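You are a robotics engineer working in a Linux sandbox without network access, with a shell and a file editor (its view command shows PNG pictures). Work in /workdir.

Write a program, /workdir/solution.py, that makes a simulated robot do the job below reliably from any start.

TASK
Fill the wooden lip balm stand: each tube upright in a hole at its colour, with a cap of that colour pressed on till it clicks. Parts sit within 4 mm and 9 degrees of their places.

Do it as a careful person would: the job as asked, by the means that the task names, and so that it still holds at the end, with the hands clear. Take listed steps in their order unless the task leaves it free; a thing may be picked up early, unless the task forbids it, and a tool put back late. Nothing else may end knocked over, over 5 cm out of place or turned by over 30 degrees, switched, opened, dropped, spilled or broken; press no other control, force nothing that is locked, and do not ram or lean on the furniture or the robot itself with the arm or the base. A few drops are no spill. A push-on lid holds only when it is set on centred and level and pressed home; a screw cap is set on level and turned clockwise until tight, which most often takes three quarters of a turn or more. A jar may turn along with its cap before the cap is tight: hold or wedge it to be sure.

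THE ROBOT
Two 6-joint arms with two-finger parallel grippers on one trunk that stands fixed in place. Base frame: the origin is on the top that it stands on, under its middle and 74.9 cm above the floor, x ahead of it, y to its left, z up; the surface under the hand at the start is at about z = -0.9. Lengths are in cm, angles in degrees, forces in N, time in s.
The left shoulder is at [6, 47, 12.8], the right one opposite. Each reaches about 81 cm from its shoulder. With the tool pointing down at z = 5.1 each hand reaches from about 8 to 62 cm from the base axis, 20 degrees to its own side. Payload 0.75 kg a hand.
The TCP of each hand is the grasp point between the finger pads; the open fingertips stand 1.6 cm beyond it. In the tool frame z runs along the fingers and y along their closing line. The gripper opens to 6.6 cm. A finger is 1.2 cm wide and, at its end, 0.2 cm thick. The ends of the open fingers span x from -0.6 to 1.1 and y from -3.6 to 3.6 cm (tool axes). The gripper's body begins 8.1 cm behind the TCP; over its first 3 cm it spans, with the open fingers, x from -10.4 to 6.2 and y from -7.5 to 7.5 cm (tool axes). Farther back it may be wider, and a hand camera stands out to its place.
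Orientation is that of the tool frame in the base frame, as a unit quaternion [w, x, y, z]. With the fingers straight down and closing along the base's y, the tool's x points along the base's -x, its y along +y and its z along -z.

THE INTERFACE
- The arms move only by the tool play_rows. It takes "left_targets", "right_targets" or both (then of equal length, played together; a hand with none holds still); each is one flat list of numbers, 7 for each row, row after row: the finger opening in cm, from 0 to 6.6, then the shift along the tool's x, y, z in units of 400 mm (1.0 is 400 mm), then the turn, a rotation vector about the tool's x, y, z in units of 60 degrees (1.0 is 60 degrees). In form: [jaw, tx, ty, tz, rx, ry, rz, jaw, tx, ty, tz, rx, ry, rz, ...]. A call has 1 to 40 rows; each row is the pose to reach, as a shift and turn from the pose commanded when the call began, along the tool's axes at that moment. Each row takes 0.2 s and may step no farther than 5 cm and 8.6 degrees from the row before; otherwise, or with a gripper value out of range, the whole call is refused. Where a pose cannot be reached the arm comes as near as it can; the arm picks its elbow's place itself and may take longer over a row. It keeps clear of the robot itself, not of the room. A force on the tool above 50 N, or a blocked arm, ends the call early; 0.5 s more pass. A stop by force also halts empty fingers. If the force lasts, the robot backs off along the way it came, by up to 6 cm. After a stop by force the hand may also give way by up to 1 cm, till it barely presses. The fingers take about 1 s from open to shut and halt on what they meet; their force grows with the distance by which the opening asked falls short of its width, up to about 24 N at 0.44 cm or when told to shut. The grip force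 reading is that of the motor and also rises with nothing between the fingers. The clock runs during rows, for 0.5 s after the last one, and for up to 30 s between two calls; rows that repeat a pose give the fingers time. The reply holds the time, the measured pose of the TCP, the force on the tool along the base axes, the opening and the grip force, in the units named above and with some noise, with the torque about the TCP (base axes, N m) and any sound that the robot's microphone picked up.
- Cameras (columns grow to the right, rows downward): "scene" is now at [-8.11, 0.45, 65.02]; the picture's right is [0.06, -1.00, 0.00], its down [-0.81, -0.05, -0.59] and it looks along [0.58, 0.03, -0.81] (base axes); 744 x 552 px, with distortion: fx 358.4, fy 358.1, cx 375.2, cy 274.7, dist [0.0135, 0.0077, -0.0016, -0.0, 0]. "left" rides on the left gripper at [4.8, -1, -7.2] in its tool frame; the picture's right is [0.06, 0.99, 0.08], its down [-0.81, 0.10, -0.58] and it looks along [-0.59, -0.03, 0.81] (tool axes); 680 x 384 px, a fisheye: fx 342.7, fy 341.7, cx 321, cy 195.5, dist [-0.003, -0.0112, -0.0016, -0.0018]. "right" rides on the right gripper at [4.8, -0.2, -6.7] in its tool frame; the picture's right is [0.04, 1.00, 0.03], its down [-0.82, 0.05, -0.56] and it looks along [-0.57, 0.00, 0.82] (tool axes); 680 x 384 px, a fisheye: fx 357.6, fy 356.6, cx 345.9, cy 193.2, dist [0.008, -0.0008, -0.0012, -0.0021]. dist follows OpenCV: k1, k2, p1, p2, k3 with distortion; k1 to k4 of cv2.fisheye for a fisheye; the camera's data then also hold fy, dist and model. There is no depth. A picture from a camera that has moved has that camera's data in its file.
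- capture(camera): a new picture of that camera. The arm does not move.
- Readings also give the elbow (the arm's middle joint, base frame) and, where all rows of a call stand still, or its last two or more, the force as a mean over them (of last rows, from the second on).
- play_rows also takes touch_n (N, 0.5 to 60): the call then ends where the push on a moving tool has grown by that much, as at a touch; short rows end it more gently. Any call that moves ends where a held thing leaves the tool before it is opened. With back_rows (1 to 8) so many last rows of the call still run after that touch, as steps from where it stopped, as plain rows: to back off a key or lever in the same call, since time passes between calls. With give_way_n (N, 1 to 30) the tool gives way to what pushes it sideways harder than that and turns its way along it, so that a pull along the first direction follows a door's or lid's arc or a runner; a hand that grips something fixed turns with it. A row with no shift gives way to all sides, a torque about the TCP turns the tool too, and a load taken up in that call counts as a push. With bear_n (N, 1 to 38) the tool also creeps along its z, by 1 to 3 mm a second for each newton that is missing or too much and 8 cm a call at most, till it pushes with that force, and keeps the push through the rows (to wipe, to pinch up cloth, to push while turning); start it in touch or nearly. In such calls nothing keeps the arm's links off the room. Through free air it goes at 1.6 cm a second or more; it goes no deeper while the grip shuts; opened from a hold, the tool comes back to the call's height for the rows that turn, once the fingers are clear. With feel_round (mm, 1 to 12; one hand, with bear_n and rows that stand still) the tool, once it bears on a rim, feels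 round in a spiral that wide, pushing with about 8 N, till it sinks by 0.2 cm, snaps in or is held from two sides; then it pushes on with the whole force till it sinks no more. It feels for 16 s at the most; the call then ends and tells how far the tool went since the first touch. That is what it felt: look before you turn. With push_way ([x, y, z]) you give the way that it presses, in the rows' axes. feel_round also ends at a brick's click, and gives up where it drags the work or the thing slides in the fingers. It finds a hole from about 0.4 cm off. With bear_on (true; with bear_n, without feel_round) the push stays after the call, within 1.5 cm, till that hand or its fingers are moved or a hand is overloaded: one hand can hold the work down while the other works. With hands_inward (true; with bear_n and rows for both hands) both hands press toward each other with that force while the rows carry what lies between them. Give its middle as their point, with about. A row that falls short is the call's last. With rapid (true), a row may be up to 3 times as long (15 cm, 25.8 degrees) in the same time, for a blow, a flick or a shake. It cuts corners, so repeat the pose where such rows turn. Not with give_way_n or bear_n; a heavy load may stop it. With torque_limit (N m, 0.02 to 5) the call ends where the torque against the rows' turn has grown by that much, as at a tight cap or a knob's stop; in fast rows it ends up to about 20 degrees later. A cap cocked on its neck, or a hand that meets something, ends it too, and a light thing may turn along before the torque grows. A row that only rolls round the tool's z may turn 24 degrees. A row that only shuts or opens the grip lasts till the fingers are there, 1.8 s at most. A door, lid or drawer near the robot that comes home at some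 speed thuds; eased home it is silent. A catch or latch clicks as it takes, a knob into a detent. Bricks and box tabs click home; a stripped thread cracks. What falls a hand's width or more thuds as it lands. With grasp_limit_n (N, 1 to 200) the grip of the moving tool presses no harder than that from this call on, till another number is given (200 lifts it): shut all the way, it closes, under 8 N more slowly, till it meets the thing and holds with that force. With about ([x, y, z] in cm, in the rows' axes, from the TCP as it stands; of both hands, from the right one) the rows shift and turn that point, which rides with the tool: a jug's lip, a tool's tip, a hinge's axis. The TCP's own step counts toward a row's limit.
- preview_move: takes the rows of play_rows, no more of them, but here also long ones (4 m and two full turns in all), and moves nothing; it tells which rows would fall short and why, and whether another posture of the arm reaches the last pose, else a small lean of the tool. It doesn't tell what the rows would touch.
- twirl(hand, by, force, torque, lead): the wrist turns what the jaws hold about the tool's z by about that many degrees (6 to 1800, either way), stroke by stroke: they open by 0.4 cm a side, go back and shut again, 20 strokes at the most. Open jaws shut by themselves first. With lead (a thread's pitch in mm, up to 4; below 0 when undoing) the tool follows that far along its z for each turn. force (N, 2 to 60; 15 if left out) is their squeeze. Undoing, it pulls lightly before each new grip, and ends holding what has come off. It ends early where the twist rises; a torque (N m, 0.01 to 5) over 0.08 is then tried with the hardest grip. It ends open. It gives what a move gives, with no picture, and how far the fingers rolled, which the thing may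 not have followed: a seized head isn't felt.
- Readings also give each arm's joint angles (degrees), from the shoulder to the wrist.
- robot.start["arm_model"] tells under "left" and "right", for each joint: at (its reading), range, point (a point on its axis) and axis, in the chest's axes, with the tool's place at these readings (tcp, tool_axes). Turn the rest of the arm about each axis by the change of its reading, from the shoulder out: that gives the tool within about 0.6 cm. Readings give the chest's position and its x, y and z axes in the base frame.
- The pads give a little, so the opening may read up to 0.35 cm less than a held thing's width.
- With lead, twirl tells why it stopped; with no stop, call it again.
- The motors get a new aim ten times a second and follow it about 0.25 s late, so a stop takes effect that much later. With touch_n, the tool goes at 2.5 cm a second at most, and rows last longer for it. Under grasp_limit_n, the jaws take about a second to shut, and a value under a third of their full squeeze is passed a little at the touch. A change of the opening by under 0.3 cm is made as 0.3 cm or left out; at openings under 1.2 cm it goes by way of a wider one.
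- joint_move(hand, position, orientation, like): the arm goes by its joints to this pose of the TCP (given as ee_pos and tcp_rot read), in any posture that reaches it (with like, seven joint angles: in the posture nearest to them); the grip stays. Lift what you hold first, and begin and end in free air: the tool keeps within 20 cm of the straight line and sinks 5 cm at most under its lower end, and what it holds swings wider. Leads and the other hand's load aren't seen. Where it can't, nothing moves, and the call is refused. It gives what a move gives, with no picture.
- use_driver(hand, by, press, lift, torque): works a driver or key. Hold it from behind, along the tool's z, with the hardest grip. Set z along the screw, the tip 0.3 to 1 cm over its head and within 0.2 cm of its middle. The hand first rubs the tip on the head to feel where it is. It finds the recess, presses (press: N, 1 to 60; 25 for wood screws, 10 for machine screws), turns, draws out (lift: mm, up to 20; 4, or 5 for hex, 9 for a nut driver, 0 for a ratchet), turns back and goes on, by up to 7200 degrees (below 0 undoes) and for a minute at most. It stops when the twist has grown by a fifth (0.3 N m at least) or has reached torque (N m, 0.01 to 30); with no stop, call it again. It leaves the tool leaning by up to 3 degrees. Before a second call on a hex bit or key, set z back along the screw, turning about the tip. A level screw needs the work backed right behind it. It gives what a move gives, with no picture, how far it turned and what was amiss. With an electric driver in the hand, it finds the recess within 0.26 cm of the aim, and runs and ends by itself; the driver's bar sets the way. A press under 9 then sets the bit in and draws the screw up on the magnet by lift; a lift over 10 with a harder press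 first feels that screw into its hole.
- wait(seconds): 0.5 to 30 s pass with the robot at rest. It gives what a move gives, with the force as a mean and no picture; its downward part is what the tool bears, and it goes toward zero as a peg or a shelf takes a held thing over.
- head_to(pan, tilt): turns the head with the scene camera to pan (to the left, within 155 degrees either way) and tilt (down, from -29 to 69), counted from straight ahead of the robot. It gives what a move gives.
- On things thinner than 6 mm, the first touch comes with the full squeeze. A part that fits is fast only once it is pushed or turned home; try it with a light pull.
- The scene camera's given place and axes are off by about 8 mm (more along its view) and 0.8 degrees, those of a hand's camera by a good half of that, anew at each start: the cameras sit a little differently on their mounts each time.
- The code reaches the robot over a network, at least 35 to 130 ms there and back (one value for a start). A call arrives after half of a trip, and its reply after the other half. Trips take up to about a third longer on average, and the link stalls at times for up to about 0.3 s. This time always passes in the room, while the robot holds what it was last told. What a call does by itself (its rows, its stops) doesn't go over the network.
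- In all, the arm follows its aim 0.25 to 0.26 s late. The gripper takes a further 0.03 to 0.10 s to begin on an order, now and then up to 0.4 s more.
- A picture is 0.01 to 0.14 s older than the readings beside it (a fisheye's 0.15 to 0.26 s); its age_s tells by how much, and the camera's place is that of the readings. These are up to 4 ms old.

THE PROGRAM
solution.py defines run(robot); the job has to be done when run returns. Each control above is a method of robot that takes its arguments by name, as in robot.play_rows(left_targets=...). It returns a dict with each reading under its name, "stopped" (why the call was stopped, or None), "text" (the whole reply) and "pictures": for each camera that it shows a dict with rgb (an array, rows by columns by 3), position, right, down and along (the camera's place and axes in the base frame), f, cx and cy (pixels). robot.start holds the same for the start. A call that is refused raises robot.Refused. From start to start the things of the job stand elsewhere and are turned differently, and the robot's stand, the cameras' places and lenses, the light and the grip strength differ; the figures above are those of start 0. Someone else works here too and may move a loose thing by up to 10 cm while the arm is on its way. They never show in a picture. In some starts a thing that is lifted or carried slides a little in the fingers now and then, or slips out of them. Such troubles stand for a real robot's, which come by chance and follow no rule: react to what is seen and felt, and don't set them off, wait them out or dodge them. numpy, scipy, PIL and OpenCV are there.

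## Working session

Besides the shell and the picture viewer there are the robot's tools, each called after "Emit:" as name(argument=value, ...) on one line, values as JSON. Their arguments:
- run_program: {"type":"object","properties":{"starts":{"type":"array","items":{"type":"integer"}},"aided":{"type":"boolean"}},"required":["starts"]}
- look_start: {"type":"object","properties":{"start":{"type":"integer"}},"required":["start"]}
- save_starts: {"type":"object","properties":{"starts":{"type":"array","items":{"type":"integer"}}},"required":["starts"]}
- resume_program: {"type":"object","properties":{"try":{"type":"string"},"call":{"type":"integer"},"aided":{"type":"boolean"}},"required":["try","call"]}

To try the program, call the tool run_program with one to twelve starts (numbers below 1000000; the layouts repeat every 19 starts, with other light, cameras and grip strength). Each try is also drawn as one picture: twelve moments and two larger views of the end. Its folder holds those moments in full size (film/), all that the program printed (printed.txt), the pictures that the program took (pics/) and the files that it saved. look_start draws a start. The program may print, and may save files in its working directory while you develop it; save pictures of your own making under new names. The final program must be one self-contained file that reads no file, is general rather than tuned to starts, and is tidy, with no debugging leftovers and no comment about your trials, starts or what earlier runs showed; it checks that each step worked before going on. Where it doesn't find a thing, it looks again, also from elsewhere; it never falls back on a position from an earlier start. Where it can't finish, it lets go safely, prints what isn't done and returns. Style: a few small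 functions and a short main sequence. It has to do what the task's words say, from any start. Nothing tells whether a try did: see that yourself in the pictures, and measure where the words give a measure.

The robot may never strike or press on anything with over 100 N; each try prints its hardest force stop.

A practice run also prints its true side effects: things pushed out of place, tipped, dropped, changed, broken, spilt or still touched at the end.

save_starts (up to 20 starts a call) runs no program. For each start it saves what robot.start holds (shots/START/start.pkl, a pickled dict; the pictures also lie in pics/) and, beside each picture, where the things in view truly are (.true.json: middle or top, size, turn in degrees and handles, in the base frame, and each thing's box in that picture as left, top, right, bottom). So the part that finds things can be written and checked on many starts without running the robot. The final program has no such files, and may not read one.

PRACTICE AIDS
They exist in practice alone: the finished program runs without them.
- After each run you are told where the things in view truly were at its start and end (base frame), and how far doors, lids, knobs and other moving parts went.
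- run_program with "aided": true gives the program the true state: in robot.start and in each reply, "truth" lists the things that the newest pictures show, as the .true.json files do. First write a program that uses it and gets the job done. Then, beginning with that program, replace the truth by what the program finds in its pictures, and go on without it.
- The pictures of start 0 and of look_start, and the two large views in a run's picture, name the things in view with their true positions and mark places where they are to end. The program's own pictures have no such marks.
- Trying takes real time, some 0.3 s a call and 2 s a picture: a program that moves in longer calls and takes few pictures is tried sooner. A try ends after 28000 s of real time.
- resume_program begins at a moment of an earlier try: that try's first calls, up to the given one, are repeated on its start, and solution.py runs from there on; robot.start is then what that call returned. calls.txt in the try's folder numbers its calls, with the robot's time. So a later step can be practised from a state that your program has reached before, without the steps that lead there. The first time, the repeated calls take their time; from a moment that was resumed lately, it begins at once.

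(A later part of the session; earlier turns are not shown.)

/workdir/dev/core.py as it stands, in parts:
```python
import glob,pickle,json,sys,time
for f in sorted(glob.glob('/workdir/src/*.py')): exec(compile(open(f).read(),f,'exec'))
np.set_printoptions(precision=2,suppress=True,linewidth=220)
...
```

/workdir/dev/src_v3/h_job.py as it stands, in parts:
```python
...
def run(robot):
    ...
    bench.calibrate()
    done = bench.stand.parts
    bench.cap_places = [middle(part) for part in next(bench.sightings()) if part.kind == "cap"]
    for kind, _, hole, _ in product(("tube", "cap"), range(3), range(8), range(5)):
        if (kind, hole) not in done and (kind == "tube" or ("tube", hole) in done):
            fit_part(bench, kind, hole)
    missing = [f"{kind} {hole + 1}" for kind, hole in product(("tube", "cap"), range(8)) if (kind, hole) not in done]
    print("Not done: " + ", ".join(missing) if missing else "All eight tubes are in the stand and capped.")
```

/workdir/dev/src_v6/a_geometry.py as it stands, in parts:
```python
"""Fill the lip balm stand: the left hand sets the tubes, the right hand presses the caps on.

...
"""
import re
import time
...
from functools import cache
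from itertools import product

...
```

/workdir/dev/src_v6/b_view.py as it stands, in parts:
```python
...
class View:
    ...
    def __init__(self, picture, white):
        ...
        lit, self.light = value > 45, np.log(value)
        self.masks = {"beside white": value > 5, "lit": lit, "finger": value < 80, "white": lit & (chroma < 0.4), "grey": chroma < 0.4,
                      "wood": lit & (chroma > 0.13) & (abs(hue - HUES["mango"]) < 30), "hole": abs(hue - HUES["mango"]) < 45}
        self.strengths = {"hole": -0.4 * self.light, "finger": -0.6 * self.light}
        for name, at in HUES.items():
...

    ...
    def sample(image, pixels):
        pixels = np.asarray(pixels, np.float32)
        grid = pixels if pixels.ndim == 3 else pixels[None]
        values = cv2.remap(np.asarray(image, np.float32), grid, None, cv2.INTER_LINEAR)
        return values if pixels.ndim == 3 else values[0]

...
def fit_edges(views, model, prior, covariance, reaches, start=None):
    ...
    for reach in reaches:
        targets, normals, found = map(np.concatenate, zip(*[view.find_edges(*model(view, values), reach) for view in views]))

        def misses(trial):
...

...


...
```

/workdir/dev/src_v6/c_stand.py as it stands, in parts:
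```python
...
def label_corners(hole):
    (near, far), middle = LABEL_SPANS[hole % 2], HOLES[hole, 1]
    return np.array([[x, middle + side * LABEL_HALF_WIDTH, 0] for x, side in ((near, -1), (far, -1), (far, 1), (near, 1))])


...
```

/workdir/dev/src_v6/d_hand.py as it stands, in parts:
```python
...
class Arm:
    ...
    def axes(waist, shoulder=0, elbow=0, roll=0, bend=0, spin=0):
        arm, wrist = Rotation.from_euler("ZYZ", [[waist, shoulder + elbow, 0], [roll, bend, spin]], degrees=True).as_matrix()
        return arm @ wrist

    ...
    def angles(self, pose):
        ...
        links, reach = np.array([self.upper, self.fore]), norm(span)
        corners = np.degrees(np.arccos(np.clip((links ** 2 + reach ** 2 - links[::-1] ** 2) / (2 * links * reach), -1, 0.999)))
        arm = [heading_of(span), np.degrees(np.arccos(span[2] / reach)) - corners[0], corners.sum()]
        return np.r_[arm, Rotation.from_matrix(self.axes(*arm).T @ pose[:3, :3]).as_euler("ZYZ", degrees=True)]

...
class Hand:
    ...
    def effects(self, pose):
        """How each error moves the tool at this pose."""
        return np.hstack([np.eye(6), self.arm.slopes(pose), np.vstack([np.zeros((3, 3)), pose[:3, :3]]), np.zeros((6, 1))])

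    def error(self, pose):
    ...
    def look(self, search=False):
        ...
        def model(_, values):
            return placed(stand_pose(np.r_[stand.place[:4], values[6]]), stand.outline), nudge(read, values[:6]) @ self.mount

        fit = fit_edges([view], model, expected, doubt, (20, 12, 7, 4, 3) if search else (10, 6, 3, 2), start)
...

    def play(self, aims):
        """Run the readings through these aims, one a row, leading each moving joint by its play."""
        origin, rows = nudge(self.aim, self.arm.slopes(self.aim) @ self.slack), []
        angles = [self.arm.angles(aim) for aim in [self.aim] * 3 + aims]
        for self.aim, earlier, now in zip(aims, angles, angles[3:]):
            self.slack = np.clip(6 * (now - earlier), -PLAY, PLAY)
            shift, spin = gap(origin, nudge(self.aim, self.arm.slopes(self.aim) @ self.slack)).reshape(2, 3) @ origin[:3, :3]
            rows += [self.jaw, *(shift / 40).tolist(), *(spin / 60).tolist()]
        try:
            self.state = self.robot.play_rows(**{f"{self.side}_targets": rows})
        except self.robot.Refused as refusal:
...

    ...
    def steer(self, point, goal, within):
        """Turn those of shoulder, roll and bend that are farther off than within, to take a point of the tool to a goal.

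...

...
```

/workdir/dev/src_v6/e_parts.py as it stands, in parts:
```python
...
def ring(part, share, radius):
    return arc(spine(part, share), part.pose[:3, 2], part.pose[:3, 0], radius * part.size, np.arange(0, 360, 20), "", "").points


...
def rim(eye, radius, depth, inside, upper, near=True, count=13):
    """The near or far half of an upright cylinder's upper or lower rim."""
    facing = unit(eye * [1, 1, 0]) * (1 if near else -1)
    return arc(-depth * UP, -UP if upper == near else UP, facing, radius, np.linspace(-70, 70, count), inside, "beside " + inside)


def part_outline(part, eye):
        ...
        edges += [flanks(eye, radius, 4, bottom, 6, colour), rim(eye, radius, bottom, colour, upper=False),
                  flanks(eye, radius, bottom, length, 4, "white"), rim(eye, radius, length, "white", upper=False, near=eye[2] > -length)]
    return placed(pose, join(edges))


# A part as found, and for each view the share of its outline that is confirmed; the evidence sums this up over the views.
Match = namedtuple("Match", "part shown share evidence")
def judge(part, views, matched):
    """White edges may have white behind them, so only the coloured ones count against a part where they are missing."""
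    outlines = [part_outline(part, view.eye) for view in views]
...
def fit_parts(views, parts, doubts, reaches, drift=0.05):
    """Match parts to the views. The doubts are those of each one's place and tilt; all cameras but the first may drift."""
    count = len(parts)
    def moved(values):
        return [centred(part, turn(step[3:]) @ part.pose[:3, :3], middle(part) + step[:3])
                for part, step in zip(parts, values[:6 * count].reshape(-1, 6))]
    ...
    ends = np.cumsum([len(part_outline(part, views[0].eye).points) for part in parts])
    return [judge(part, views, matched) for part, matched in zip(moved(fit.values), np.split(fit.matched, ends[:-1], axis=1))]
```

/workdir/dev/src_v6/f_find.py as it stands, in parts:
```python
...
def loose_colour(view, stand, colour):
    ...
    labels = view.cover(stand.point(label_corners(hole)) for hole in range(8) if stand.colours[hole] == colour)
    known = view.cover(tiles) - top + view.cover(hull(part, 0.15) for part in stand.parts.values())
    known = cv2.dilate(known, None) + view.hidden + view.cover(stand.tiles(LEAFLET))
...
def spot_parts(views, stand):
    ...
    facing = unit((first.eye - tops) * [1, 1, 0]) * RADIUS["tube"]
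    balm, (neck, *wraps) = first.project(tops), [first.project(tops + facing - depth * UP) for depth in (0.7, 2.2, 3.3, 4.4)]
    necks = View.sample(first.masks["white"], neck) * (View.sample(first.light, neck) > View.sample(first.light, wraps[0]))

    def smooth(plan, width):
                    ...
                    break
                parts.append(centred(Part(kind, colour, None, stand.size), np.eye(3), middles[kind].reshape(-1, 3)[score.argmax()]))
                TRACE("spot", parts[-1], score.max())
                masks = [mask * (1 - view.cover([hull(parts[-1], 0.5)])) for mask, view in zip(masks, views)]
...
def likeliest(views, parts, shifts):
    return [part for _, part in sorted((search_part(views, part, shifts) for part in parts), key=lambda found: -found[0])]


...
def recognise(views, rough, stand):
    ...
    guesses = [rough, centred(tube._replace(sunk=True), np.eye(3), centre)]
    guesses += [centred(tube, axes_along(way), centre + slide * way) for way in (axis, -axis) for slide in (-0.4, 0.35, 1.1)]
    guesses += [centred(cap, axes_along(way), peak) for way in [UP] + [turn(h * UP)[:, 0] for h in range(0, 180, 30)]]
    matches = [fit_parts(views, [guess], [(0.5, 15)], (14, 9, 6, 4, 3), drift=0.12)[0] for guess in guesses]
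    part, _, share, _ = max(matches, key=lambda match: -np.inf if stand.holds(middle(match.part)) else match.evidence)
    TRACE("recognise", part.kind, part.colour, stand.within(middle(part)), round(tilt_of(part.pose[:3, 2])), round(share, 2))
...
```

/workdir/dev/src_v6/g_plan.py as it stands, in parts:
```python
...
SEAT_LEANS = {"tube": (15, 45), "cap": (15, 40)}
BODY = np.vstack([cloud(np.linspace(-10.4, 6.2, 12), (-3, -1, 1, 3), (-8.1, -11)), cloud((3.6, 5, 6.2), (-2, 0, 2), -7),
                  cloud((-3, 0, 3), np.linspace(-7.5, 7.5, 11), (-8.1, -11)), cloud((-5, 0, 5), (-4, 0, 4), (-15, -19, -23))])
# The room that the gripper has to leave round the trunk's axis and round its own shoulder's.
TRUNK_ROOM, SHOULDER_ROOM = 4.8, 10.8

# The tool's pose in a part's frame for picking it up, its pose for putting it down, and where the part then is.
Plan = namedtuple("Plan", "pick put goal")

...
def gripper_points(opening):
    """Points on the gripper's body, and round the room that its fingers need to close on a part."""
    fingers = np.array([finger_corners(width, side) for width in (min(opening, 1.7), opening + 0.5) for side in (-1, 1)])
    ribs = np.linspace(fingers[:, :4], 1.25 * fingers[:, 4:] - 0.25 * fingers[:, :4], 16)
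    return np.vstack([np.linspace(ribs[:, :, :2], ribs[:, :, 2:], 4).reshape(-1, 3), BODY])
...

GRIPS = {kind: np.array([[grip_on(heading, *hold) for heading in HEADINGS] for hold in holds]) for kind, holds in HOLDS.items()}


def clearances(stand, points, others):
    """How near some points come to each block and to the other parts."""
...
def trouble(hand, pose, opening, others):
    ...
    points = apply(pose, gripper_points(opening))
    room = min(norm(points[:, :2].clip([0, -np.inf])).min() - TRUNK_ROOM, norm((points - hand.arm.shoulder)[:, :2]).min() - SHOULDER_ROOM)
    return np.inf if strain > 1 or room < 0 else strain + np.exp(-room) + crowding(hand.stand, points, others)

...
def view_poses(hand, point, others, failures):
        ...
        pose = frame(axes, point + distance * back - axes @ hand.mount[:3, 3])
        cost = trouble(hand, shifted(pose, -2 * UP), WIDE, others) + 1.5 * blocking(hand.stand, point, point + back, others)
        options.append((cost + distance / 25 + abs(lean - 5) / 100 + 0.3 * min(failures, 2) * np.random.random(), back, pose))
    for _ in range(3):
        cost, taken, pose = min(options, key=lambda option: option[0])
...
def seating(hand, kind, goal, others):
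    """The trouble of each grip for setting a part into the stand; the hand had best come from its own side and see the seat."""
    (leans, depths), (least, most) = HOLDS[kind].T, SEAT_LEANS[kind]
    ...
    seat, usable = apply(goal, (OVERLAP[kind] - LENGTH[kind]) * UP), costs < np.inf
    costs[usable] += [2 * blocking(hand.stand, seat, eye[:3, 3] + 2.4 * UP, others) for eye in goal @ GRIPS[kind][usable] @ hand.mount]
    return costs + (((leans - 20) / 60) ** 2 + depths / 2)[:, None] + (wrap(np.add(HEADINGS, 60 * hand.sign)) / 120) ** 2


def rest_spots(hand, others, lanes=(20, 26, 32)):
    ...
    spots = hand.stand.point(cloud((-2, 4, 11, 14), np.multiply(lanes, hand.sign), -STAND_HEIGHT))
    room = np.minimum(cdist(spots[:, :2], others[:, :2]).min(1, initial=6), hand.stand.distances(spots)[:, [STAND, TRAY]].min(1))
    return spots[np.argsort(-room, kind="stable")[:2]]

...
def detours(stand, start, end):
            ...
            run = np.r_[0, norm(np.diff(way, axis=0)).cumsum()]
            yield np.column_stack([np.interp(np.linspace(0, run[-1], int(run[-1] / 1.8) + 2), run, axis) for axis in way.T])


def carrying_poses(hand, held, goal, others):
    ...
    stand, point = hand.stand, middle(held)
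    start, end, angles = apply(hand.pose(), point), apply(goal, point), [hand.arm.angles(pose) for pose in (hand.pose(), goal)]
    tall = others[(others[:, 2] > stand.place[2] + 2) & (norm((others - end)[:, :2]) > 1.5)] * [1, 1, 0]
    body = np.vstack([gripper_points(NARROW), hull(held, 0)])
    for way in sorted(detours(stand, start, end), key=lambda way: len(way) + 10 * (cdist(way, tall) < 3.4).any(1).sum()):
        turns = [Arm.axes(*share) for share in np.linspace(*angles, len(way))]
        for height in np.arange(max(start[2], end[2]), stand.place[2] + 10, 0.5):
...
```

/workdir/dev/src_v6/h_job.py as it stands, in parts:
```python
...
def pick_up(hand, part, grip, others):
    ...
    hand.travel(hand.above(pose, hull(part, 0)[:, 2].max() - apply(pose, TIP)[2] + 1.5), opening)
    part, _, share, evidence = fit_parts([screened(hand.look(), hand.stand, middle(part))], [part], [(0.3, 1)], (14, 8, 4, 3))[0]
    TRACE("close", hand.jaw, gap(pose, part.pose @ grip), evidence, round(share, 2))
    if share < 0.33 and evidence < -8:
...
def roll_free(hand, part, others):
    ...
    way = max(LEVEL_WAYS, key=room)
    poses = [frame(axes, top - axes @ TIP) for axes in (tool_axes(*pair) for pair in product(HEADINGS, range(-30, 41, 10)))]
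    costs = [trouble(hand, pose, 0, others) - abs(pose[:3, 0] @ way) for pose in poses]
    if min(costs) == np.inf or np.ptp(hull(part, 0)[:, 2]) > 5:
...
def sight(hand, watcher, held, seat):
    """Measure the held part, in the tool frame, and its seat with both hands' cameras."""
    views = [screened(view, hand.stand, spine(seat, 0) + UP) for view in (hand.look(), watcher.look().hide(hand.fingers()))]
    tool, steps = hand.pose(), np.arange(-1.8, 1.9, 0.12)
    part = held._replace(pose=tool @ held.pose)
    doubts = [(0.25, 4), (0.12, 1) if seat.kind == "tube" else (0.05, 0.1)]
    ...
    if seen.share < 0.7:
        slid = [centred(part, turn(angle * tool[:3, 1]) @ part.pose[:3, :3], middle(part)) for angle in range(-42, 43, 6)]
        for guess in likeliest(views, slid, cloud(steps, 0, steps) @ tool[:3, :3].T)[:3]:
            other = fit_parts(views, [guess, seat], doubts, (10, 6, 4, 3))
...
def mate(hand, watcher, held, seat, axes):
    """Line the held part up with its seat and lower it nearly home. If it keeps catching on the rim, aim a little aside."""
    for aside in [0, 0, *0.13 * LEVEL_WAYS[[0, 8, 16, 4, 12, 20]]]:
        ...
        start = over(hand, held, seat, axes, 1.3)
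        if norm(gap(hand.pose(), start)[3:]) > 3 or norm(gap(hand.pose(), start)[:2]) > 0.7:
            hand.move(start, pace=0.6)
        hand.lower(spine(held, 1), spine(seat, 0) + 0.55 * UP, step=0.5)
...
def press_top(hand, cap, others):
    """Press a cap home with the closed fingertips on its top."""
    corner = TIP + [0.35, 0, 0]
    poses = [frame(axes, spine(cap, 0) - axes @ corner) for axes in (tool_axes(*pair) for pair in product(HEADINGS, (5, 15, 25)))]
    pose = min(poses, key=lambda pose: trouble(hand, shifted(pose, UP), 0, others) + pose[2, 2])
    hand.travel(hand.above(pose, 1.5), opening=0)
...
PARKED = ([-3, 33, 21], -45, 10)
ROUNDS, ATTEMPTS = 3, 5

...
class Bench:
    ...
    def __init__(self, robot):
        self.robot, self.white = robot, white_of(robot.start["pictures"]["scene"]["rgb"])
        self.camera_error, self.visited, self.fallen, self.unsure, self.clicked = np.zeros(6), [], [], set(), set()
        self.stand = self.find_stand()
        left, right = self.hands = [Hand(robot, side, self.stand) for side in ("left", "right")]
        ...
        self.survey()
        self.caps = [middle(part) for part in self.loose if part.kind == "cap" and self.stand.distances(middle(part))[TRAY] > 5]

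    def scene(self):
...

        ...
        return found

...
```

```bash
cd /workdir && cat > /tmp/p9.py <<'E'
exec(open('/workdir/dev/ed.py').read())
S='/workdir/src/'
f=S+'a_geometry.py'
between(f,'"""Fill the lip','import re','''"""Fill the lip balm stand: first all the tubes, then all the caps.

The scene camera spots the parts, and the hands' cameras measure them by matching outlines to the edges in their
pictures. One hand fetches a part and lowers it into its seat while the other hand's camera watches from the side.
A part that has been moved or has fallen is searched for, and stood up again if need be.

Lengths are in cm and angles in degrees. Poses are 4 x 4 matrices in the base frame.
"""
''')
f=S+'b_view.py'
sub(f,'''        self.masks = {"beside white": value > 5, "lit": lit, "finger": value < 80, "white": lit & (chroma < 0.4), "grey": chroma < 0.4,
                      "wood": lit & (chroma > 0.13) & (abs(hue - HUES["mango"]) < 30), "hole": abs(hue - HUES["mango"]) < 45}
''','''        self.masks = {"lit": lit, "finger": value < 80, "grey": chroma < 0.4, "hole": abs(hue - HUES["mango"]) < 45,
                      "white": lit & (chroma < 0.4), "beside white": value > 5,
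                      "wood": lit & (chroma > 0.13) & (abs(hue - HUES["mango"]) < 30)}
''')
sub(f,'''        targets, normals, found = map(np.concatenate, zip(*[view.find_edges(*model(view, values), reach) for view in views]))
''','''        edges = [view.find_edges(*model(view, values), reach) for view in views]
        targets, normals, found = map(np.concatenate, zip(*edges))
''')
sub(f,'''        grid = pixels if pixels.ndim == 3 else pixels[None]
        values = cv2.remap(np.asarray(image, np.float32), grid, None''','''        sheet = pixels if pixels.ndim == 3 else pixels[None]
        values = cv2.remap(np.asarray(image, np.float32), sheet, None''')
f=S+'c_stand.py'
sub(f,'''    (near, far), middle = LABEL_SPANS[hole % 2], HOLES[hole, 1]
    return np.array([[x, middle + side * LABEL_HALF_WIDTH, 0] for x, side in ((near, -1), (far, -1), (far, 1), (near, 1))])
''','''    (near, far), y = LABEL_SPANS[hole % 2], HOLES[hole, 1]
    return np.array([[x, y + side * LABEL_HALF_WIDTH, 0] for x, side in ((near, -1), (far, -1), (far, 1), (near, 1))])
''')
f=S+'d_hand.py'
sub(f,'''        arm, wrist = Rotation.from_euler("ZYZ", [[waist, shoulder + elbow, 0], [roll, bend, spin]], degrees=True).as_matrix()
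''','''        angles = [[waist, shoulder + elbow, 0], [roll, bend, spin]]
        arm, wrist = Rotation.from_euler("ZYZ", angles, degrees=True).as_matrix()
''')
sub(f,'''        corners = np.degrees(np.arccos(np.clip((links ** 2 + reach ** 2 - links[::-1] ** 2) / (2 * links * reach), -1, 0.999)))
''','''        cosines = (links ** 2 + reach ** 2 - links[::-1] ** 2) / (2 * links * reach)
        corners = np.degrees(np.arccos(cosines.clip(-1, 0.999)))
''')
sub(f,'''        return np.hstack([np.eye(6), self.arm.slopes(pose), np.vstack([np.zeros((3, 3)), pose[:3, :3]]), np.zeros((6, 1))])
''','''        camera = np.vstack([np.zeros((3, 3)), pose[:3, :3]])
        return np.hstack([np.eye(6), self.arm.slopes(pose), camera, np.zeros((6, 1))])
''')
sub(f,'''            return placed(stand_pose(np.r_[stand.place[:4], values[6]]), stand.outline), nudge(read, values[:6]) @ self.mount
''','''            outline = placed(stand_pose(np.r_[stand.place[:4], values[6]]), stand.outline)
            return outline, nudge(read, values[:6]) @ self.mount
''')
sub(f,'''    def play(self, aims):
        """Run the readings through these aims, one a row, leading each moving joint by its play."""
        origin, rows = nudge(self.aim, self.arm.slopes(self.aim) @ self.slack), []
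''','''    def command(self):
        return nudge(self.aim, self.arm.slopes(self.aim) @ self.slack)

    def play(self, aims):
        """Run the readings through these aims, one a row, leading each moving joint by its play."""
        origin, rows = self.command(), []
''')
sub(f,'gap(origin, nudge(self.aim, self.arm.slopes(self.aim) @ self.slack))','gap(origin, self.command())')
sub(f,'"""Turn those of shoulder, roll and bend that are farther off than within, to take a point of the tool to a goal.','"""Take a point of the tool to a goal with those of shoulder, roll and bend that are farther off than within.')
f=S+'e_parts.py'
sub(f,'''    return arc(spine(part, share), part.pose[:3, 2], part.pose[:3, 0], radius * part.size, np.arange(0, 360, 20), "", "").points
''','''    across, _, axis = part.pose[:3, :3].T
    return arc(spine(part, share), axis, across, radius * part.size, np.arange(0, 360, 20), "", "").points
''')
sub(f,'''    facing = unit(eye * [1, 1, 0]) * (1 if near else -1)
    return arc(-depth * UP, -UP if upper == near else UP, facing,''','''    facing, axis = unit(eye * [1, 1, 0]) * (1 if near else -1), -UP if upper == near else UP
    return arc(-depth * UP, axis, facing,''')
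sub(f,'''4, "white"), rim(eye, radius, length''','''4, "white"),
                  rim(eye, radius, length''')
sub(f,'''# A part as found, and for each view the share of its outline that is confirmed; the evidence sums this up over the views.''','''# A part as found; the confirmed share of its outline, in each view and in all; and the points for it less those against.'''.replace('; and the points for it less those against','; the points for less those against'))
sub(f,'''        return [centred(part, turn''','''        return [centred(part, turn''')
sub(f,'''    """White edges may have white behind them, so only the coloured ones count against a part where they are missing."""''','''    """White edges may have white behind them, so only missing coloured ones count against a part."""''')
sub(f,'''"""Match parts to the views. The doubts are those of each one's place and tilt; all cameras but the first may drift."""''','''"""Match parts to the views, given the doubts of each one's place and tilt. All cameras but the first may drift."""''')
sub(f,'''    return [judge(part, views, matched) for part, matched in zip(moved(fit.values), np.split(fit.matched, ends[:-1], axis=1))]
''','''    return [judge(part, views, matched)
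            for part, matched in zip(moved(fit.values), np.split(fit.matched, ends[:-1], axis=1))]
''')
f=S+'f_find.py'
sub(f,'''    balm, (neck, *wraps) = first.project(tops), [first.project(tops + facing - depth * UP) for depth in (0.7, 2.2, 3.3, 4.4)]
    necks = View.sample(first.masks["white"], neck) * (View.sample(first.light, neck) > View.sample(first.light, wraps[0]))
''','''    neck, *wraps = [first.project(tops + facing - depth * UP) for depth in (0.7, 2.2, 3.3, 4.4)]
    paler = View.sample(first.light, neck) > View.sample(first.light, wraps[0])
    balm, necks = first.project(tops), View.sample(first.masks["white"], neck) * paler
''')
sub(f,'''                parts.append(centred(Part(kind, colour, None, stand.size), np.eye(3), middles[kind].reshape(-1, 3)[score.argmax()]))
''','''                point = middles[kind].reshape(-1, 3)[score.argmax()]
                parts.append(centred(Part(kind, colour, None, stand.size), np.eye(3), point))
''')
sub(f,'''    return [part for _, part in sorted((search_part(views, part, shifts) for part in parts), key=lambda found: -found[0])]
''','''    finds = [search_part(views, part, shifts) for part in parts]
    return [part for _, part in sorted(finds, key=lambda find: -find[0])]
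''')
sub(f,'''    guesses += [centred(tube, axes_along(way), centre + slide * way) for way in (axis, -axis) for slide in (-0.4, 0.35, 1.1)]
    guesses += [centred(cap, axes_along(way), peak) for way in [UP] + [turn(h * UP)[:, 0] for h in range(0, 180, 30)]]
''','''    guesses += [centred(tube, axes_along(way), centre + slide * way)
                for way in (axis, -axis) for slide in (-0.4, 0.35, 1.1)]
    guesses += [centred(cap, axes_along(way), peak) for way in (UP, *LEVEL_WAYS[12::2])]
''')
f=S+'g_plan.py'
between(f,'BODY = np.vstack','# The room that','''# Points on the gripper's body, its camera, its rail and the wrist, in the tool frame.
BODY = np.vstack([cloud(np.linspace(-10.4, 6.2, 12), (-3, -1, 1, 3), (-8.1, -11)),
                  cloud((3.6, 5, 6.2), (-2, 0, 2), -7),
                  cloud((-3, 0, 3), np.linspace(-7.5, 7.5, 11), (-8.1, -11)),
                  cloud((-5, 0, 5), (-4, 0, 4), (-15, -19, -23))])
''')
sub(f,'''    fingers = np.array([finger_corners(width, side) for width in (min(opening, 1.7), opening + 0.5) for side in (-1, 1)])
''','''    fingers = np.array([finger_corners(*pair) for pair in product((min(opening, 1.7), opening + 0.5), (-1, 1))])
''')
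sub(f,''' for hold in holds]) for kind, holds in HOLDS.items()}''',''' for hold in holds])
         for kind, holds in HOLDS.items()}''')
sub(f,'''    room = min(norm(points[:, :2].clip([0, -np.inf])).min() - TRUNK_ROOM, norm(''','''    room = min(norm(points[:, :2].clip([0, -np.inf])).min() - TRUNK_ROOM,
               norm(''')
sub(f,'''        cost = trouble(hand, shifted(pose, -2 * UP), WIDE, others) + 1.5 * blocking(hand.stand, point, point + back, others)
        options.append((cost + distance / 25 + abs(lean - 5) / 100 + 0.3 * min(failures, 2) * np.random.random(), back, pose))
''','''        cost = trouble(hand, shifted(pose, -2 * UP), WIDE, others) + distance / 25 + abs(lean - 5) / 100
        cost += 1.5 * blocking(hand.stand, point, point + back, others) + 0.3 * min(failures, 2) * np.random.random()
        options.append((cost, back, pose))
''')
sub(f,'''"""The trouble of each grip for setting a part into the stand; the hand had best come from its own side and see the seat."""''','''"""The trouble of each grip for seating a part; the hand had best come from its own side and see the seat."""''')
sub(f,'''    costs[usable] += [2 * blocking(hand.stand, seat, eye[:3, 3] + 2.4 * UP, others) for eye in goal @ GRIPS[kind][usable] @ hand.mount]
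    return costs + (((leans - 20) / 60) ** 2 + depths / 2)[:, None] + (wrap(np.add(HEADINGS, 60 * hand.sign)) / 120) ** 2
''','''    cameras = goal @ GRIPS[kind][usable] @ hand.mount
    costs[usable] += [2 * blocking(hand.stand, seat, camera[:3, 3] + 2.4 * UP, others) for camera in cameras]
    costs += (((leans - 20) / 60) ** 2 + depths / 2)[:, None]
    return costs + (wrap(np.add(HEADINGS, 60 * hand.sign)) / 120) ** 2
''')
sub(f,'''    room = np.minimum(cdist(spots[:, :2], others[:, :2]).min(1, initial=6), hand''','''    room = np.minimum(cdist(spots[:, :2], others[:, :2]).min(1, initial=6),
                      hand''')
sub(f,'''            yield np.column_stack([np.interp(np.linspace(0, run[-1], int(run[-1] / 1.8) + 2), run, axis) for axis in way.T])
''','''            stops = np.linspace(0, run[-1], int(run[-1] / 1.8) + 2)
            yield np.column_stack([np.interp(stops, run, axis) for axis in way.T])
''')
sub(f,'''    start, end, angles = apply(hand.pose(), point), apply(goal, point), [hand.arm.angles(pose) for pose in (hand.pose(), goal)]
''','''    start, end = apply(hand.pose(), point), apply(goal, point)
    angles = hand.arm.angles(hand.pose()), hand.arm.angles(goal)
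''')
sub(f,'''    for way in sorted(detours(stand, start, end), key=lambda way: len(way) + 10 * (cdist(way, tall) < 3.4).any(1).sum()):
''','''    ways = sorted(detours(stand, start, end), key=lambda way: len(way) + 10 * (cdist(way, tall) < 3.4).any(1).sum())
    for way in ways:
''')
f=S+'h_job.py'
sub(f,'''    part, _, share, evidence = fit_parts([screened(hand.look(), hand.stand, middle(part))], [part], [(0.3, 1)], (14, 8, 4, 3))[0]
''','''    view = screened(hand.look(), hand.stand, middle(part))
    part, _, share, evidence = fit_parts([view], [part], [(0.3, 1)], (14, 8, 4, 3))[0]
''')
sub(f,'''    poses = [frame(axes, top - axes @ TIP) for axes in (tool_axes(*pair) for pair in product(HEADINGS, range(-30, 41, 10)))]
''','''    poses = touching(TIP, top, range(-30, 41, 10))
''')
sub(f,'''    corner = TIP + [0.35, 0, 0]
    poses = [frame(axes, spine(cap, 0) - axes @ corner) for axes in (tool_axes(*pair) for pair in product(HEADINGS, (5, 15, 25)))]
''','''    poses = touching(TIP + [0.35, 0, 0], spine(cap, 0), (5, 15, 25))
''')
sub(S+'g_plan.py','''def clearances(''','''def touching(tip, point, leans):
    """The poses, at these leans and all headings, in which a tip of the tool is at a point."""
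    return [frame(axes, point - axes @ tip) for axes in starmap(tool_axes, product(HEADINGS, leans))]


def clearances(''')
sub(S+'a_geometry.py','import product','import product, starmap')
sub(f,'''    views = [screened(view, hand.stand, spine(seat, 0) + UP) for view in (hand.look(), watcher.look().hide(hand.fingers()))]
''','''    views = [screened(view, hand.stand, spine(seat, 0) + UP)
             for view in (hand.look(), watcher.look().hide(hand.fingers()))]
''')
sub(f,'''@ part.pose[:3, :3], middle(part)) for angle in range(-42, 43, 6)]''','''@ part.pose[:3, :3], middle(part))
                for angle in range(-42, 43, 6)]''')
sub(f,'''"""Line the held part up with its seat and lower it nearly home. If it keeps catching on the rim, aim a little aside."""''','''"""Line the held part up with its seat and lower it nearly home. If it keeps catching, aim a little aside."""''')
sub(f,'''        self.caps = [middle(part) for part in self.loose if part.kind''','''        self.caps = [middle(part) for part in self.loose
                     if part.kind''')
sub(f,'''        self.camera_error, self.visited, self.fallen, self.unsure, self.clicked = np.zeros(6), [], [], set(), set()
''','''        self.camera_error = np.zeros(6)
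        # Where each sort of part has been sought, and the parts that were seen lying on the stand.
        self.visited, self.fallen = [], []
        # The places to which a part has been brought, and the holes whose cap has clicked.
        self.unsure, self.clicked = set(), set()
''')
sub(f,'''        due = sum(label == colour and (kind, hole) not in self.stand.parts for hole, label in enumerate(self.stand.colours))
''','''        due = sum(self.stand.colours[hole] == colour and (kind, hole) not in self.stand.parts for hole in range(8))
''')
sub(f,'''        self.loose = [part for part in self.loose if part.colour != colour''','''        self.loose = [part for part in self.loose
                      if part.colour != colour''')
sub(f,'''    seat = stand.parts["tube", hole] if kind == "cap" else Part("hole", "", frame(np.eye(3), stand.point(HOLES[hole])), stand.size)
''','''    mouth = frame(np.eye(3), stand.point(HOLES[hole]))
    seat = stand.parts["tube", hole] if kind == "cap" else Part("hole", "", mouth, stand.size)
''')
sub(f,'''"""See whether a part has got to its place after all, and press a cap that has not clicked. Gives the part, or None."""''','''"""See if a part has got to its place after all, and press a cap that has not clicked. Gives the part, or None."""''')
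between(f,'    stand = bench.stand\n    for kind, _, hole',None,'''    done = bench.stand.parts
    for kind, _, hole, _ in product(KINDS, range(ROUNDS), range(8), range(ATTEMPTS)):
        if (kind, hole) not in done and (kind == "tube" or ("tube", hole) in done):
            attempt(bench, kind, hole)
    missing = [f"{kind} {hole + 1}" for kind, hole in product(KINDS, range(8)) if (kind, hole) not in done]
    print("Not done: " + ", ".join(missing) if missing else "All eight tubes are in the stand and capped.")
'''.replace('done = bench.stand.parts','stand = bench.stand').replace(' in done',' in stand.parts'))
sub(f,'ROUNDS, ATTEMPTS = 3, 5','KINDS, ROUNDS, ATTEMPTS = ("tube", "cap"), 3, 5')
E
python3 /tmp/p9.py && grep -n '.\{121,\}' src/*.py | grep -v 'TRACE(' | cut -c1-170
cat > dev/final.sh <<'E'
cd /workdir && cat src/*.py | grep -v '^\s*TRACE(' > ${1:-solution.py}
E
cat > dev/same.py <<'E'
exec(open('/workdir/dev/core.py').read())
import os
os.system('sh /workdir/dev/final.sh /tmp/fin.py'); g={}; exec(open('/tmp/fin.py').read(),g); time.sleep=lambda s:None
class Same(Replay):
    worst=0
    def __getattr__(s,n):
        f=Replay.__getattr__(s,n)
        def h(**kw):
            o=f(**kw); old=s.log[s.i][1]; assert old.keys()==kw.keys(),s.i
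            if n=='play_rows':
                for k in kw: s.worst=max(s.worst,abs(np.subtract(kw[k],old[k])).max()); assert s.worst<1e-3,(s.i,s.worst)
            return o
        return h
r=Same(sys.argv[1]); np.random.seed(0); g['run'](r); print('same',r.i,len(r.log)-1,r.worst)
E
(timeout 560 python3 dev/same.py 022_start309 2>&1 | tail -3) & (sleep 3; timeout 560 python3 dev/same.py 022_start291 2>&1 | tail -4); wait
```

```text
All eight tubes are in the stand and capped.
same 1248 1248 0
tube 4: the tube or its seat cannot be made out
cap 1: the part is gone
All eight tubes are in the stand and capped.
same 1051 1051 0
```

```bash
cd /workdir && cp -r src dev/src_v7 && cat > /tmp/p10.py <<'E'
exec(open('/workdir/dev/ed.py').read())
S='/workdir/src/'
f=S+'g_plan.py'
sub(f,'''
# The tool's pose in a part's frame for picking''','''# How much lower than planned a carried part may hang, as the arm sags and the part slides in the fingers.
DROOP = {"tube": 2.3, "cap": 1.0}

# The tool's pose in a part's frame for picking''')
sub(f,'hull(held, 0)])','hull(held, 0), hull(held, 0) - DROOP[held.kind] * hand.pose()[2, :3]])')
f=S+'h_job.py'
sub(f,'put[:3, :3], 1.7)','put[:3, :3], 2.3)')
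sub(f,'''        if norm(gap(hand.pose(), start)[3:]) > 3 or norm(gap(hand.pose(), start)[:2]) > 0.7:
''','''        step = gap(hand.pose(), start)
        if max(norm(step[:2]), step[2]) > 0.7 or norm(step[3:]) > 3:
''')
E
python3 /tmp/p10.py && grep -n '.\{121,\}' src/*.py | grep -v 'TRACE(' | cut -c1-170
cat > dev/e15.py <<'E'

# dev harness: tubes are really gripped 1 to 1.8 cm higher than the program believes (as after a slide)
_pick=pick_up; _n=[0]
def pick_up(hand,part,grip,others):
    _n[0]+=1
    if part.kind!='tube' or _n[0]>8 or part.pose[2,2]<.9: return _pick(hand,part,grip,others)
    d=(1.8,1.0,1.4)[_n[0]%3]; held=_pick(hand,part,shifted(grip,d*UP),others)
    hand.move(shifted(hand.pose(),-.5*UP),pace=.6)
    return held._replace(pose=shifted(held.pose,d*held.pose[:3,2]))
E
cat src/*.py dev/e15.py dev/rec.py dev/wrap.py > solution.py; python3 -c "import solution"
```

```text
(no output)
```

Emit:
run_program(starts=[291,311,307,305])

```text
start 291: the program ran to its end; ended at 1574 s after 995 calls; force stops 0; side effects: none; picture: runs/023_start291/film.png
truly, at the start (base frame, cm): mango balm tube middle [21.8, 26.0, 4.4], turned -107.0 degrees; mango balm tube middle [21.5, 31.0, 4.4], turned 96.0 degrees; rose balm tube middle [27.8, 26.3, 4.4], turned -74.0 degrees; rose balm tube middle [27.5, 31.3, 4.4], turned 7.0 degrees; violet balm tube middle [22.1, 21.0, 4.4], turned 140.0 degrees; violet balm tube middle [28.3, 16.4, 4.4], turned 2.0 degrees; lime balm tube middle [22.4, 16.0, 4.4], turned -152.0 degrees; lime balm tube middle [28.1, 21.4, 4.4], turned 18.0 degrees; balm cap middle [21.1, -17.8, 1.7], turned -31.0 degrees; balm cap middle [22.2, -30.7, 1.7], turned 174.0 degrees; balm cap middle [26.4,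 -25.0, 1.7], turned -177.0 degrees; balm cap middle [33.9, -20.4, 1.7], turned -125.0 degrees; balm cap middle [29.9, -15.8, 1.7], turned 150.0 degrees; balm cap middle [30.3, -35.0, 1.7], turned 176.0 degrees; balm cap middle [29.3, -31.0, 1.7], turned 40.0 degrees; balm cap middle [29.4, -22.3, 1.7], turned -71.0 degrees
truly, at the end (base frame, cm): mango balm tube middle [29.1, 4.9, 5.2], turned -59.0 degrees; mango balm tube middle [24.3, 4.5, 5.2], turned 175.0 degrees; rose balm tube middle [29.4, 0.1, 5.2], turned -45.0 degrees; rose balm tube middle [24.5, -0.2, 5.2], turned 52.0 degrees; violet balm tube middle [29.6, -4.8, 5.2], turned -176.0 degrees; violet balm tube middle [24.8, -5.1, 5.2], turned -62.0 degrees; lime balm tube middle [30.0, -9.6, 5.2], turned -109.0 degrees; lime balm tube middle [25.1, -9.8, 5.2], turned 56.0 degrees; balm cap middle [24.3, 4.5, 8.1], turned 23.0 degrees; balm cap middle [29.1, 4.9, 8.1], turned 110.0 degrees; balm cap middle [29.4, 0.1, 8.1], turned -110.0 degrees; balm cap middle [24.5, -0.2, 8.1], turned -61.0 degrees; balm cap middle [24.8, -5.1, 8.1], turned 104.0 degrees; balm cap middle [29.6, -4.8, 8.1], turned 136.0 degrees; balm cap middle [30.0, -9.6, 8.1], turned 138.0 degrees; balm cap middle [25.1, -9.8, 8.1], turned -109.0 degrees
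All eight tubes are in the stand and capped.

start 311: the program ran to its end; ended at 1920 s after 1196 calls; force stops 0; side effects: none; picture: runs/023_start311/film.png
truly, at the start (base frame, cm): mango balm tube middle [28.5, 15.0, 3.9], turned -13.0 degrees; mango balm tube middle [34.5, 15.3, 3.9], turned 177.0 degrees; lime balm tube middle [28.0, 25.0, 3.9], turned 71.0 degrees; lime balm tube middle [27.8, 29.9, 3.9], turned -152.0 degrees; rose balm tube middle [33.8, 30.2, 3.9], turned -133.0 degrees; rose balm tube middle [28.3, 20.0, 3.9], turned 159.0 degrees; violet balm tube middle [34.3, 20.3, 3.9], turned 164.0 degrees; violet balm tube middle [34.0, 25.3, 3.9], turned 107.0 degrees; balm cap middle [36.3, -20.1, 1.2], turned -127.0 degrees; balm cap middle [25.0, -30.2, 1.2], turned -60.0 degrees; balm cap middle [35.4, -29.9, 1.2], turned -126.0 degrees; balm cap middle [32.0, -40.9, 1.2], turned -66.0 degrees; balm cap middle [37.3, -24.2, 1.2], turned -31.0 degrees; balm cap middle [32.4, -32.3, 1.2], turned 108.0 degrees; balm cap middle [28.1, -25.3, 1.2], turned -14.0 degrees; balm cap middle [30.1, -19.0, 1.2], turned -81.0 degrees
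truly, at the end (base frame, cm): mango balm tube middle [35.0, 3.9, 4.7], turned 11.0 degrees; mango balm tube middle [30.2, 3.8, 4.7], turned -157.0 degrees; lime balm tube middle [35.1, -0.8, 4.7], turned 116.0 degrees; lime balm tube middle [30.4, -1.1, 4.7], turned -111.0 degrees; rose balm tube middle [30.6, -5.8, 4.7], turned -109.0 degrees; rose balm tube middle [35.5, -5.5, 4.7], turned -159.0 degrees; violet balm tube middle [35.7, -10.3, 4.7], turned -170.0 degrees; violet balm tube middle [30.9, -10.6, 4.7], turned 133.0 degrees; balm cap middle [30.2, 3.8, 7.6], turned -162.0 degrees; balm cap middle [35.0, 3.9, 7.6], turned 43.0 degrees; balm cap middle [30.4, -1.1, 7.6], turned -133.0 degrees; balm cap middle [35.1, -0.8, 7.6], turned 47.0 degrees; balm cap middle [30.6, -5.8, 7.6], turned 47.0 degrees; balm cap middle [35.5, -5.5, 7.6], turned -166.0 degrees; balm cap middle [30.9, -10.6, 7.6], turned 46.0 degrees; balm cap middle [35.7, -10.3, 7.6], turned -15.0 degrees
tube 8: the tube has turned too far in the fingers
All eight tubes are in the stand and capped.

start 307: the program ran to its end; ended at 1769 s after 1121 calls; force stops 0; side effects: none; picture: runs/023_start307/film.png
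truly, at the start (base frame, cm): rose balm tube middle [34.5, 31.1, 3.9], turned 121.0 degrees; rose balm tube middle [28.7, 26.4, 3.9], turned -56.0 degrees; violet balm tube middle [28.8, 36.1, 3.9], turned -78.0 degrees; violet balm tube middle [28.6, 21.6, 3.9], turned 34.0 degrees; lime balm tube middle [34.4, 21.5, 3.9], turned 33.0 degrees; lime balm tube middle [34.6, 36.0, 3.9], turned 12.0 degrees; mango balm tube middle [34.4, 26.3, 3.9], turned -172.0 degrees; mango balm tube middle [28.7, 31.2, 3.9], turned -91.0 degrees; balm cap middle [22.8, -11.7, 1.3], turned -125.0 degrees; balm cap middle [31.1, -25.1, 1.3], turned -102.0 degrees; balm cap middle [22.2, -20.9, 1.3], turned -53.0 degrees; balm cap middle [20.9, -17.7, 1.3], turned -174.0 degrees; balm cap middle [31.2, -28.2, 1.3], turned -170.0 degrees; balm cap middle [34.0, -19.3, 1.3], turned 141.0 degrees; balm cap middle [22.6, -34.2, 1.3], turned 144.0 degrees; balm cap middle [38.7, -13.9, 1.3], turned 50.0 degrees
truly, at the end (base frame, cm): rose balm tube middle [29.6, 10.8, 4.7], turned 146.0 degrees; rose balm tube middle [34.1, 10.7, 4.7], turned -30.0 degrees; violet balm tube middle [29.5, 6.2, 4.7], turned -35.0 degrees; violet balm tube middle [34.1, 6.1, 4.7], turned -43.0 degrees; lime balm tube middle [29.4, 1.5, 4.7], turned 59.0 degrees; lime balm tube middle [34.1, 1.5, 4.7], turned -64.0 degrees; mango balm tube middle [29.4, -3.0, 4.7], turned -147.0 degrees; mango balm tube middle [34.0, -3.1, 4.7], turned -50.0 degrees; balm cap middle [34.1, 10.7, 7.4], turned -64.0 degrees; balm cap middle [29.6, 10.8, 7.4], turned -134.0 degrees; balm cap middle [29.5, 6.2, 7.4], turned -100.0 degrees; balm cap middle [34.1, 6.1, 7.4], turned -107.0 degrees; balm cap middle [34.1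, 1.5, 7.4], turned -68.0 degrees; balm cap middle [29.4, 1.5, 7.4], turned -149.0 degrees; balm cap middle [29.4, -3.0, 7.4], turned -95.0 degrees; balm cap middle [34.0, -3.1, 7.4], turned 13.0 degrees
tube 5: stopped in row 5 (left hand): the held thing left the tool; the commanded pose is now the measured one
cap 5: stopped in row 7 (right hand): the held thing left the tool; the commanded pose is now the measured one
All eight tubes are in the stand and capped.

start 305: the program ran to its end; ended at 1602 s after 1079 calls; force stops 0; side effects: none; picture: runs/023_start305/film.png
truly, at the start (base frame, cm): rose balm tube middle [30.6, 27.5, 3.6], turned -160.0 degrees; rose balm tube middle [36.3, 27.2, 3.6], turned -43.0 degrees; violet balm tube middle [36.0, 22.4, 3.6], turned -123.0 degrees; violet balm tube middle [30.3, 22.8, 3.6], turned -73.0 degrees; lime balm tube middle [35.8, 17.6, 3.6], turned -49.0 degrees; lime balm tube middle [35.5, 12.9, 3.6], turned 114.0 degrees; mango balm tube middle [30.0, 18.0, 3.6], turned -75.0 degrees; mango balm tube middle [29.7, 13.2, 3.6], turned 20.0 degrees; balm cap middle [31.1, -33.8, 1.0], turned -19.0 degrees; balm cap middle [31.7, -37.0, 1.0], turned -120.0 degrees; balm cap middle [28.0, -27.2, 1.0], turned 36.0 degrees; balm cap middle [25.0, -36.6, 1.0], turned 137.0 degrees; balm cap middle [25.1, -16.3, 1.0], turned 120.0 degrees; balm cap middle [35.1, -25.5, 1.0], turned 163.0 degrees; balm cap middle [24.7, -23.3, 1.0], turned -66.0 degrees; balm cap middle [37.9, -20.5, 1.0], turned 118.0 degrees
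truly, at the end (base frame, cm): rose balm tube middle [30.1, 2.2, 4.4], turned -130.0 degrees; rose balm tube middle [34.8, 1.9, 4.4], turned -38.0 degrees; violet balm tube middle [30.0, -2.3, 4.4], turned -106.0 degrees; violet balm tube middle [34.5, -2.6, 4.4], turned -60.0 degrees; lime balm tube middle [34.3, -7.2, 4.4], turned -120.0 degrees; lime balm tube middle [29.7, -7.0, 4.4], turned 36.0 degrees; mango balm tube middle [33.9, -11.8, 4.4], turned -143.0 degrees; mango balm tube middle [29.4, -11.5, 4.4], turned -2.0 degrees; balm cap middle [30.1, 2.2, 7.1], turned 81.0 degrees; balm cap middle [34.8, 1.9, 7.1], turned -155.0 degrees; balm cap middle [30.0, -2.3, 7.1], turned 127.0 degrees; balm cap middle [34.5, -2.6, 7.1], turned 66.0 degrees; balm cap middle [34.3, -7.2, 7.1], turned 139.0 degrees; balm cap middle [29.7, -7.0, 7.1], turned -114.0 degrees; balm cap middle [33.9, -11.8, 7.1], turned 4.0 degrees; balm cap middle [29.4, -11.5, 7.1], turned 79.0 degrees
All eight tubes are in the stand and capped.
```

```bash
cd /workdir && python3 dev/t52.py 023; python3 dev/t51.py 023 | grep -o "[tc][0-9]* lost[^|]*"; for s in runs/023_*; do echo -n "$(basename $s | cut -c10-):$(grep -c stalled $s/trace.txt) "; done; echo; grep -B12 "turned too far" runs/023_start311/trace.txt | cut -c1-140; python3 dev/t35.py 023
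```

```text
291 0.3/0.2  305 0.1/0.3  307 0.1/0.4  311 0.1/0.5  
tube height pct [-0.12 -0.05  0.11  0.36  0.75  0.93  2.34] by hole [1.1  0.82 0.28 1.   0.46 0.23 0.67 1.2 ] xy [0.32 0.53 0.67] shown [0.44 0.42 0.   0.52 0.8  0.32]
cap height pct [0.83 0.85 0.92 1.47 1.89 2.07 2.38] by hole [1.61 0.9  1.98 1.26 2.17 1.7  2.   2.12] xy [0.26 0.39 0.52] shown [0.46 0.4  0.7  0.56 0.78 0.65]
t277 lost in 2 at 2.1cm 3.9s 
c837 lost in 2 at 11.3cm 4.4s
291:0 305:1 307:0 311:2 
441 plan 1 to 0 [ 2.3  -6.9   4.23] lean 25 [-33.  18. 108. -31.  45.  82.] [-63.  60.  36.   2.  59.  -4.]
445 close 3.2 [-0.02 -0.05  0.01  0.29 -0.07  0.  ] 37 0.75
461 down [-0.08  0.    0.03]
462 gripped 1.47 [1.35 0.18 3.36] [-0.43 -0.01 -0.9 ]
468 other 13 128
468 other 128 131
468 other 128 129
468 sight [0.36 0.19 0.63] [0.59 0.09 1.22] [-1.6   0.19] [0.59 0.63] [0.07 0.9 ] 0.88 0.64
470 sight [0.36 0.18 0.63] [-0.   -0.01  0.  ] [-1.59  0.2 ] [0.59 0.63] [0.07 0.9 ] 0.89 0.64
488 lined [ 0.05 -0.14  0.84]
492 stalled [-0.01 -0.08  0.09] [-0.3  2.   7. ]
495 sight [ 0.32 -0.17  0.85] [-0.19 -0.03  0.13] [-1.75  3.39] [0.64 0.58] [0. 1.] 0.88 0.7
495 !! tube 8: the tube has turned too far in the fingers
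start291 t
start291 c
start305 t
start305 c
Traceback (most recent call last):
  File "/workdir/dev/t35.py", line 10, in <module>
    A,B=[[t for t in R.truth(d['i']) if t['name'].endswith(kind)] for d in (a,b)]
                     ~~~~~~~^^^^^^^^
TypeError: 'NoneType' object is not iterable
```

```bash
cd /workdir && sed -i 's/\btrials\b/options/g' src/c_stand.py && sed -i 's/\btrial\b/guess/g' src/b_view.py && sh dev/final.sh && cp -r src dev/src_v8 && python3 - <<'E'
import ast,re,collections
s=open('/workdir/solution.py').read(); t=ast.parse(s)
loads=collections.Counter([n.id for n in ast.walk(t) if isinstance(n,ast.Name) and isinstance(n.ctx,ast.Load)]+[n.attr for n in ast.walk(t) if isinstance(n,ast.Attribute) and isinstance(n.ctx,ast.Load)])
defs=[n.name for n in ast.walk(t) if isinstance(n,(ast.FunctionDef,ast.ClassDef))]+[a.asname or a.name for n in ast.walk(t) if isinstance(n,(ast.Import,ast.ImportFrom)) for a in n.names]+[n.id for n in ast.walk(t) if isinstance(n,ast.Name) and isinstance(n.ctx,ast.Store)]+[n.attr for n in ast.walk(t) if isinstance(n,ast.Attribute) and isinstance(n.ctx,ast.Store)]
print('unused',{d for d in defs if not loads[d]})
for f in ast.walk(t):
    if isinstance(f,ast.FunctionDef):
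        L={n.id for n in ast.walk(f) if isinstance(n,ast.Name) and isinstance(n.ctx,ast.Load)}; S={n.id for n in ast.walk(f) if isinstance(n,ast.Name) and isinstance(n.ctx,ast.Store)}|{a.arg for a in f.args.args}
        if S-L-{'_'}: print(f.name,S-L-{'_'})
print(len(s.splitlines()),'lines; longest functions',sorted([(f.end_lineno-f.lineno+1,f.name) for f in ast.walk(t) if isinstance(f,ast.FunctionDef)])[-4:])
print(re.findall(r'.*(?:TRACE|open\(|pickle|truth|debug|print\().*',s))
E
python3 -c "import solution"; tail -16 solution.py; md5sum solution.py
```

```text
unused {'BOARD', '__init__', '_'}
1455 lines; longest functions [(21, 'choose_plan'), (23, 'find_edges'), (27, 'look'), (34, 'spot_parts')]
['        print(f"{kind} {hole + 1}: {mishap}")', '        print(f"Nothing is done: {mishap}.")', '    print("Not done: " + ", ".join(missing) if missing else "All eight tubes are in the stand and capped.")']
    if part and (kind == "tube" or hole in bench.clicked):
        bench.stand.parts[kind, hole] = part


def run(robot):
    try:
        bench = Bench(robot)
    except Mishap as mishap:
        print(f"Nothing is done: {mishap}.")
        return
    stand = bench.stand
    for kind, _, hole, _ in product(KINDS, range(ROUNDS), range(8), range(ATTEMPTS)):
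        if (kind, hole) not in stand.parts and (kind == "tube" or ("tube", hole) in stand.parts):
            attempt(bench, kind, hole)
    missing = [f"{kind} {hole + 1}" for kind, hole in product(KINDS, range(8)) if (kind, hole) not in stand.parts]
    print("Not done: " + ", ".join(missing) if missing else "All eight tubes are in the stand and capped.")
2d04306122a09a0336fbd9c5330269cf  solution.py
```

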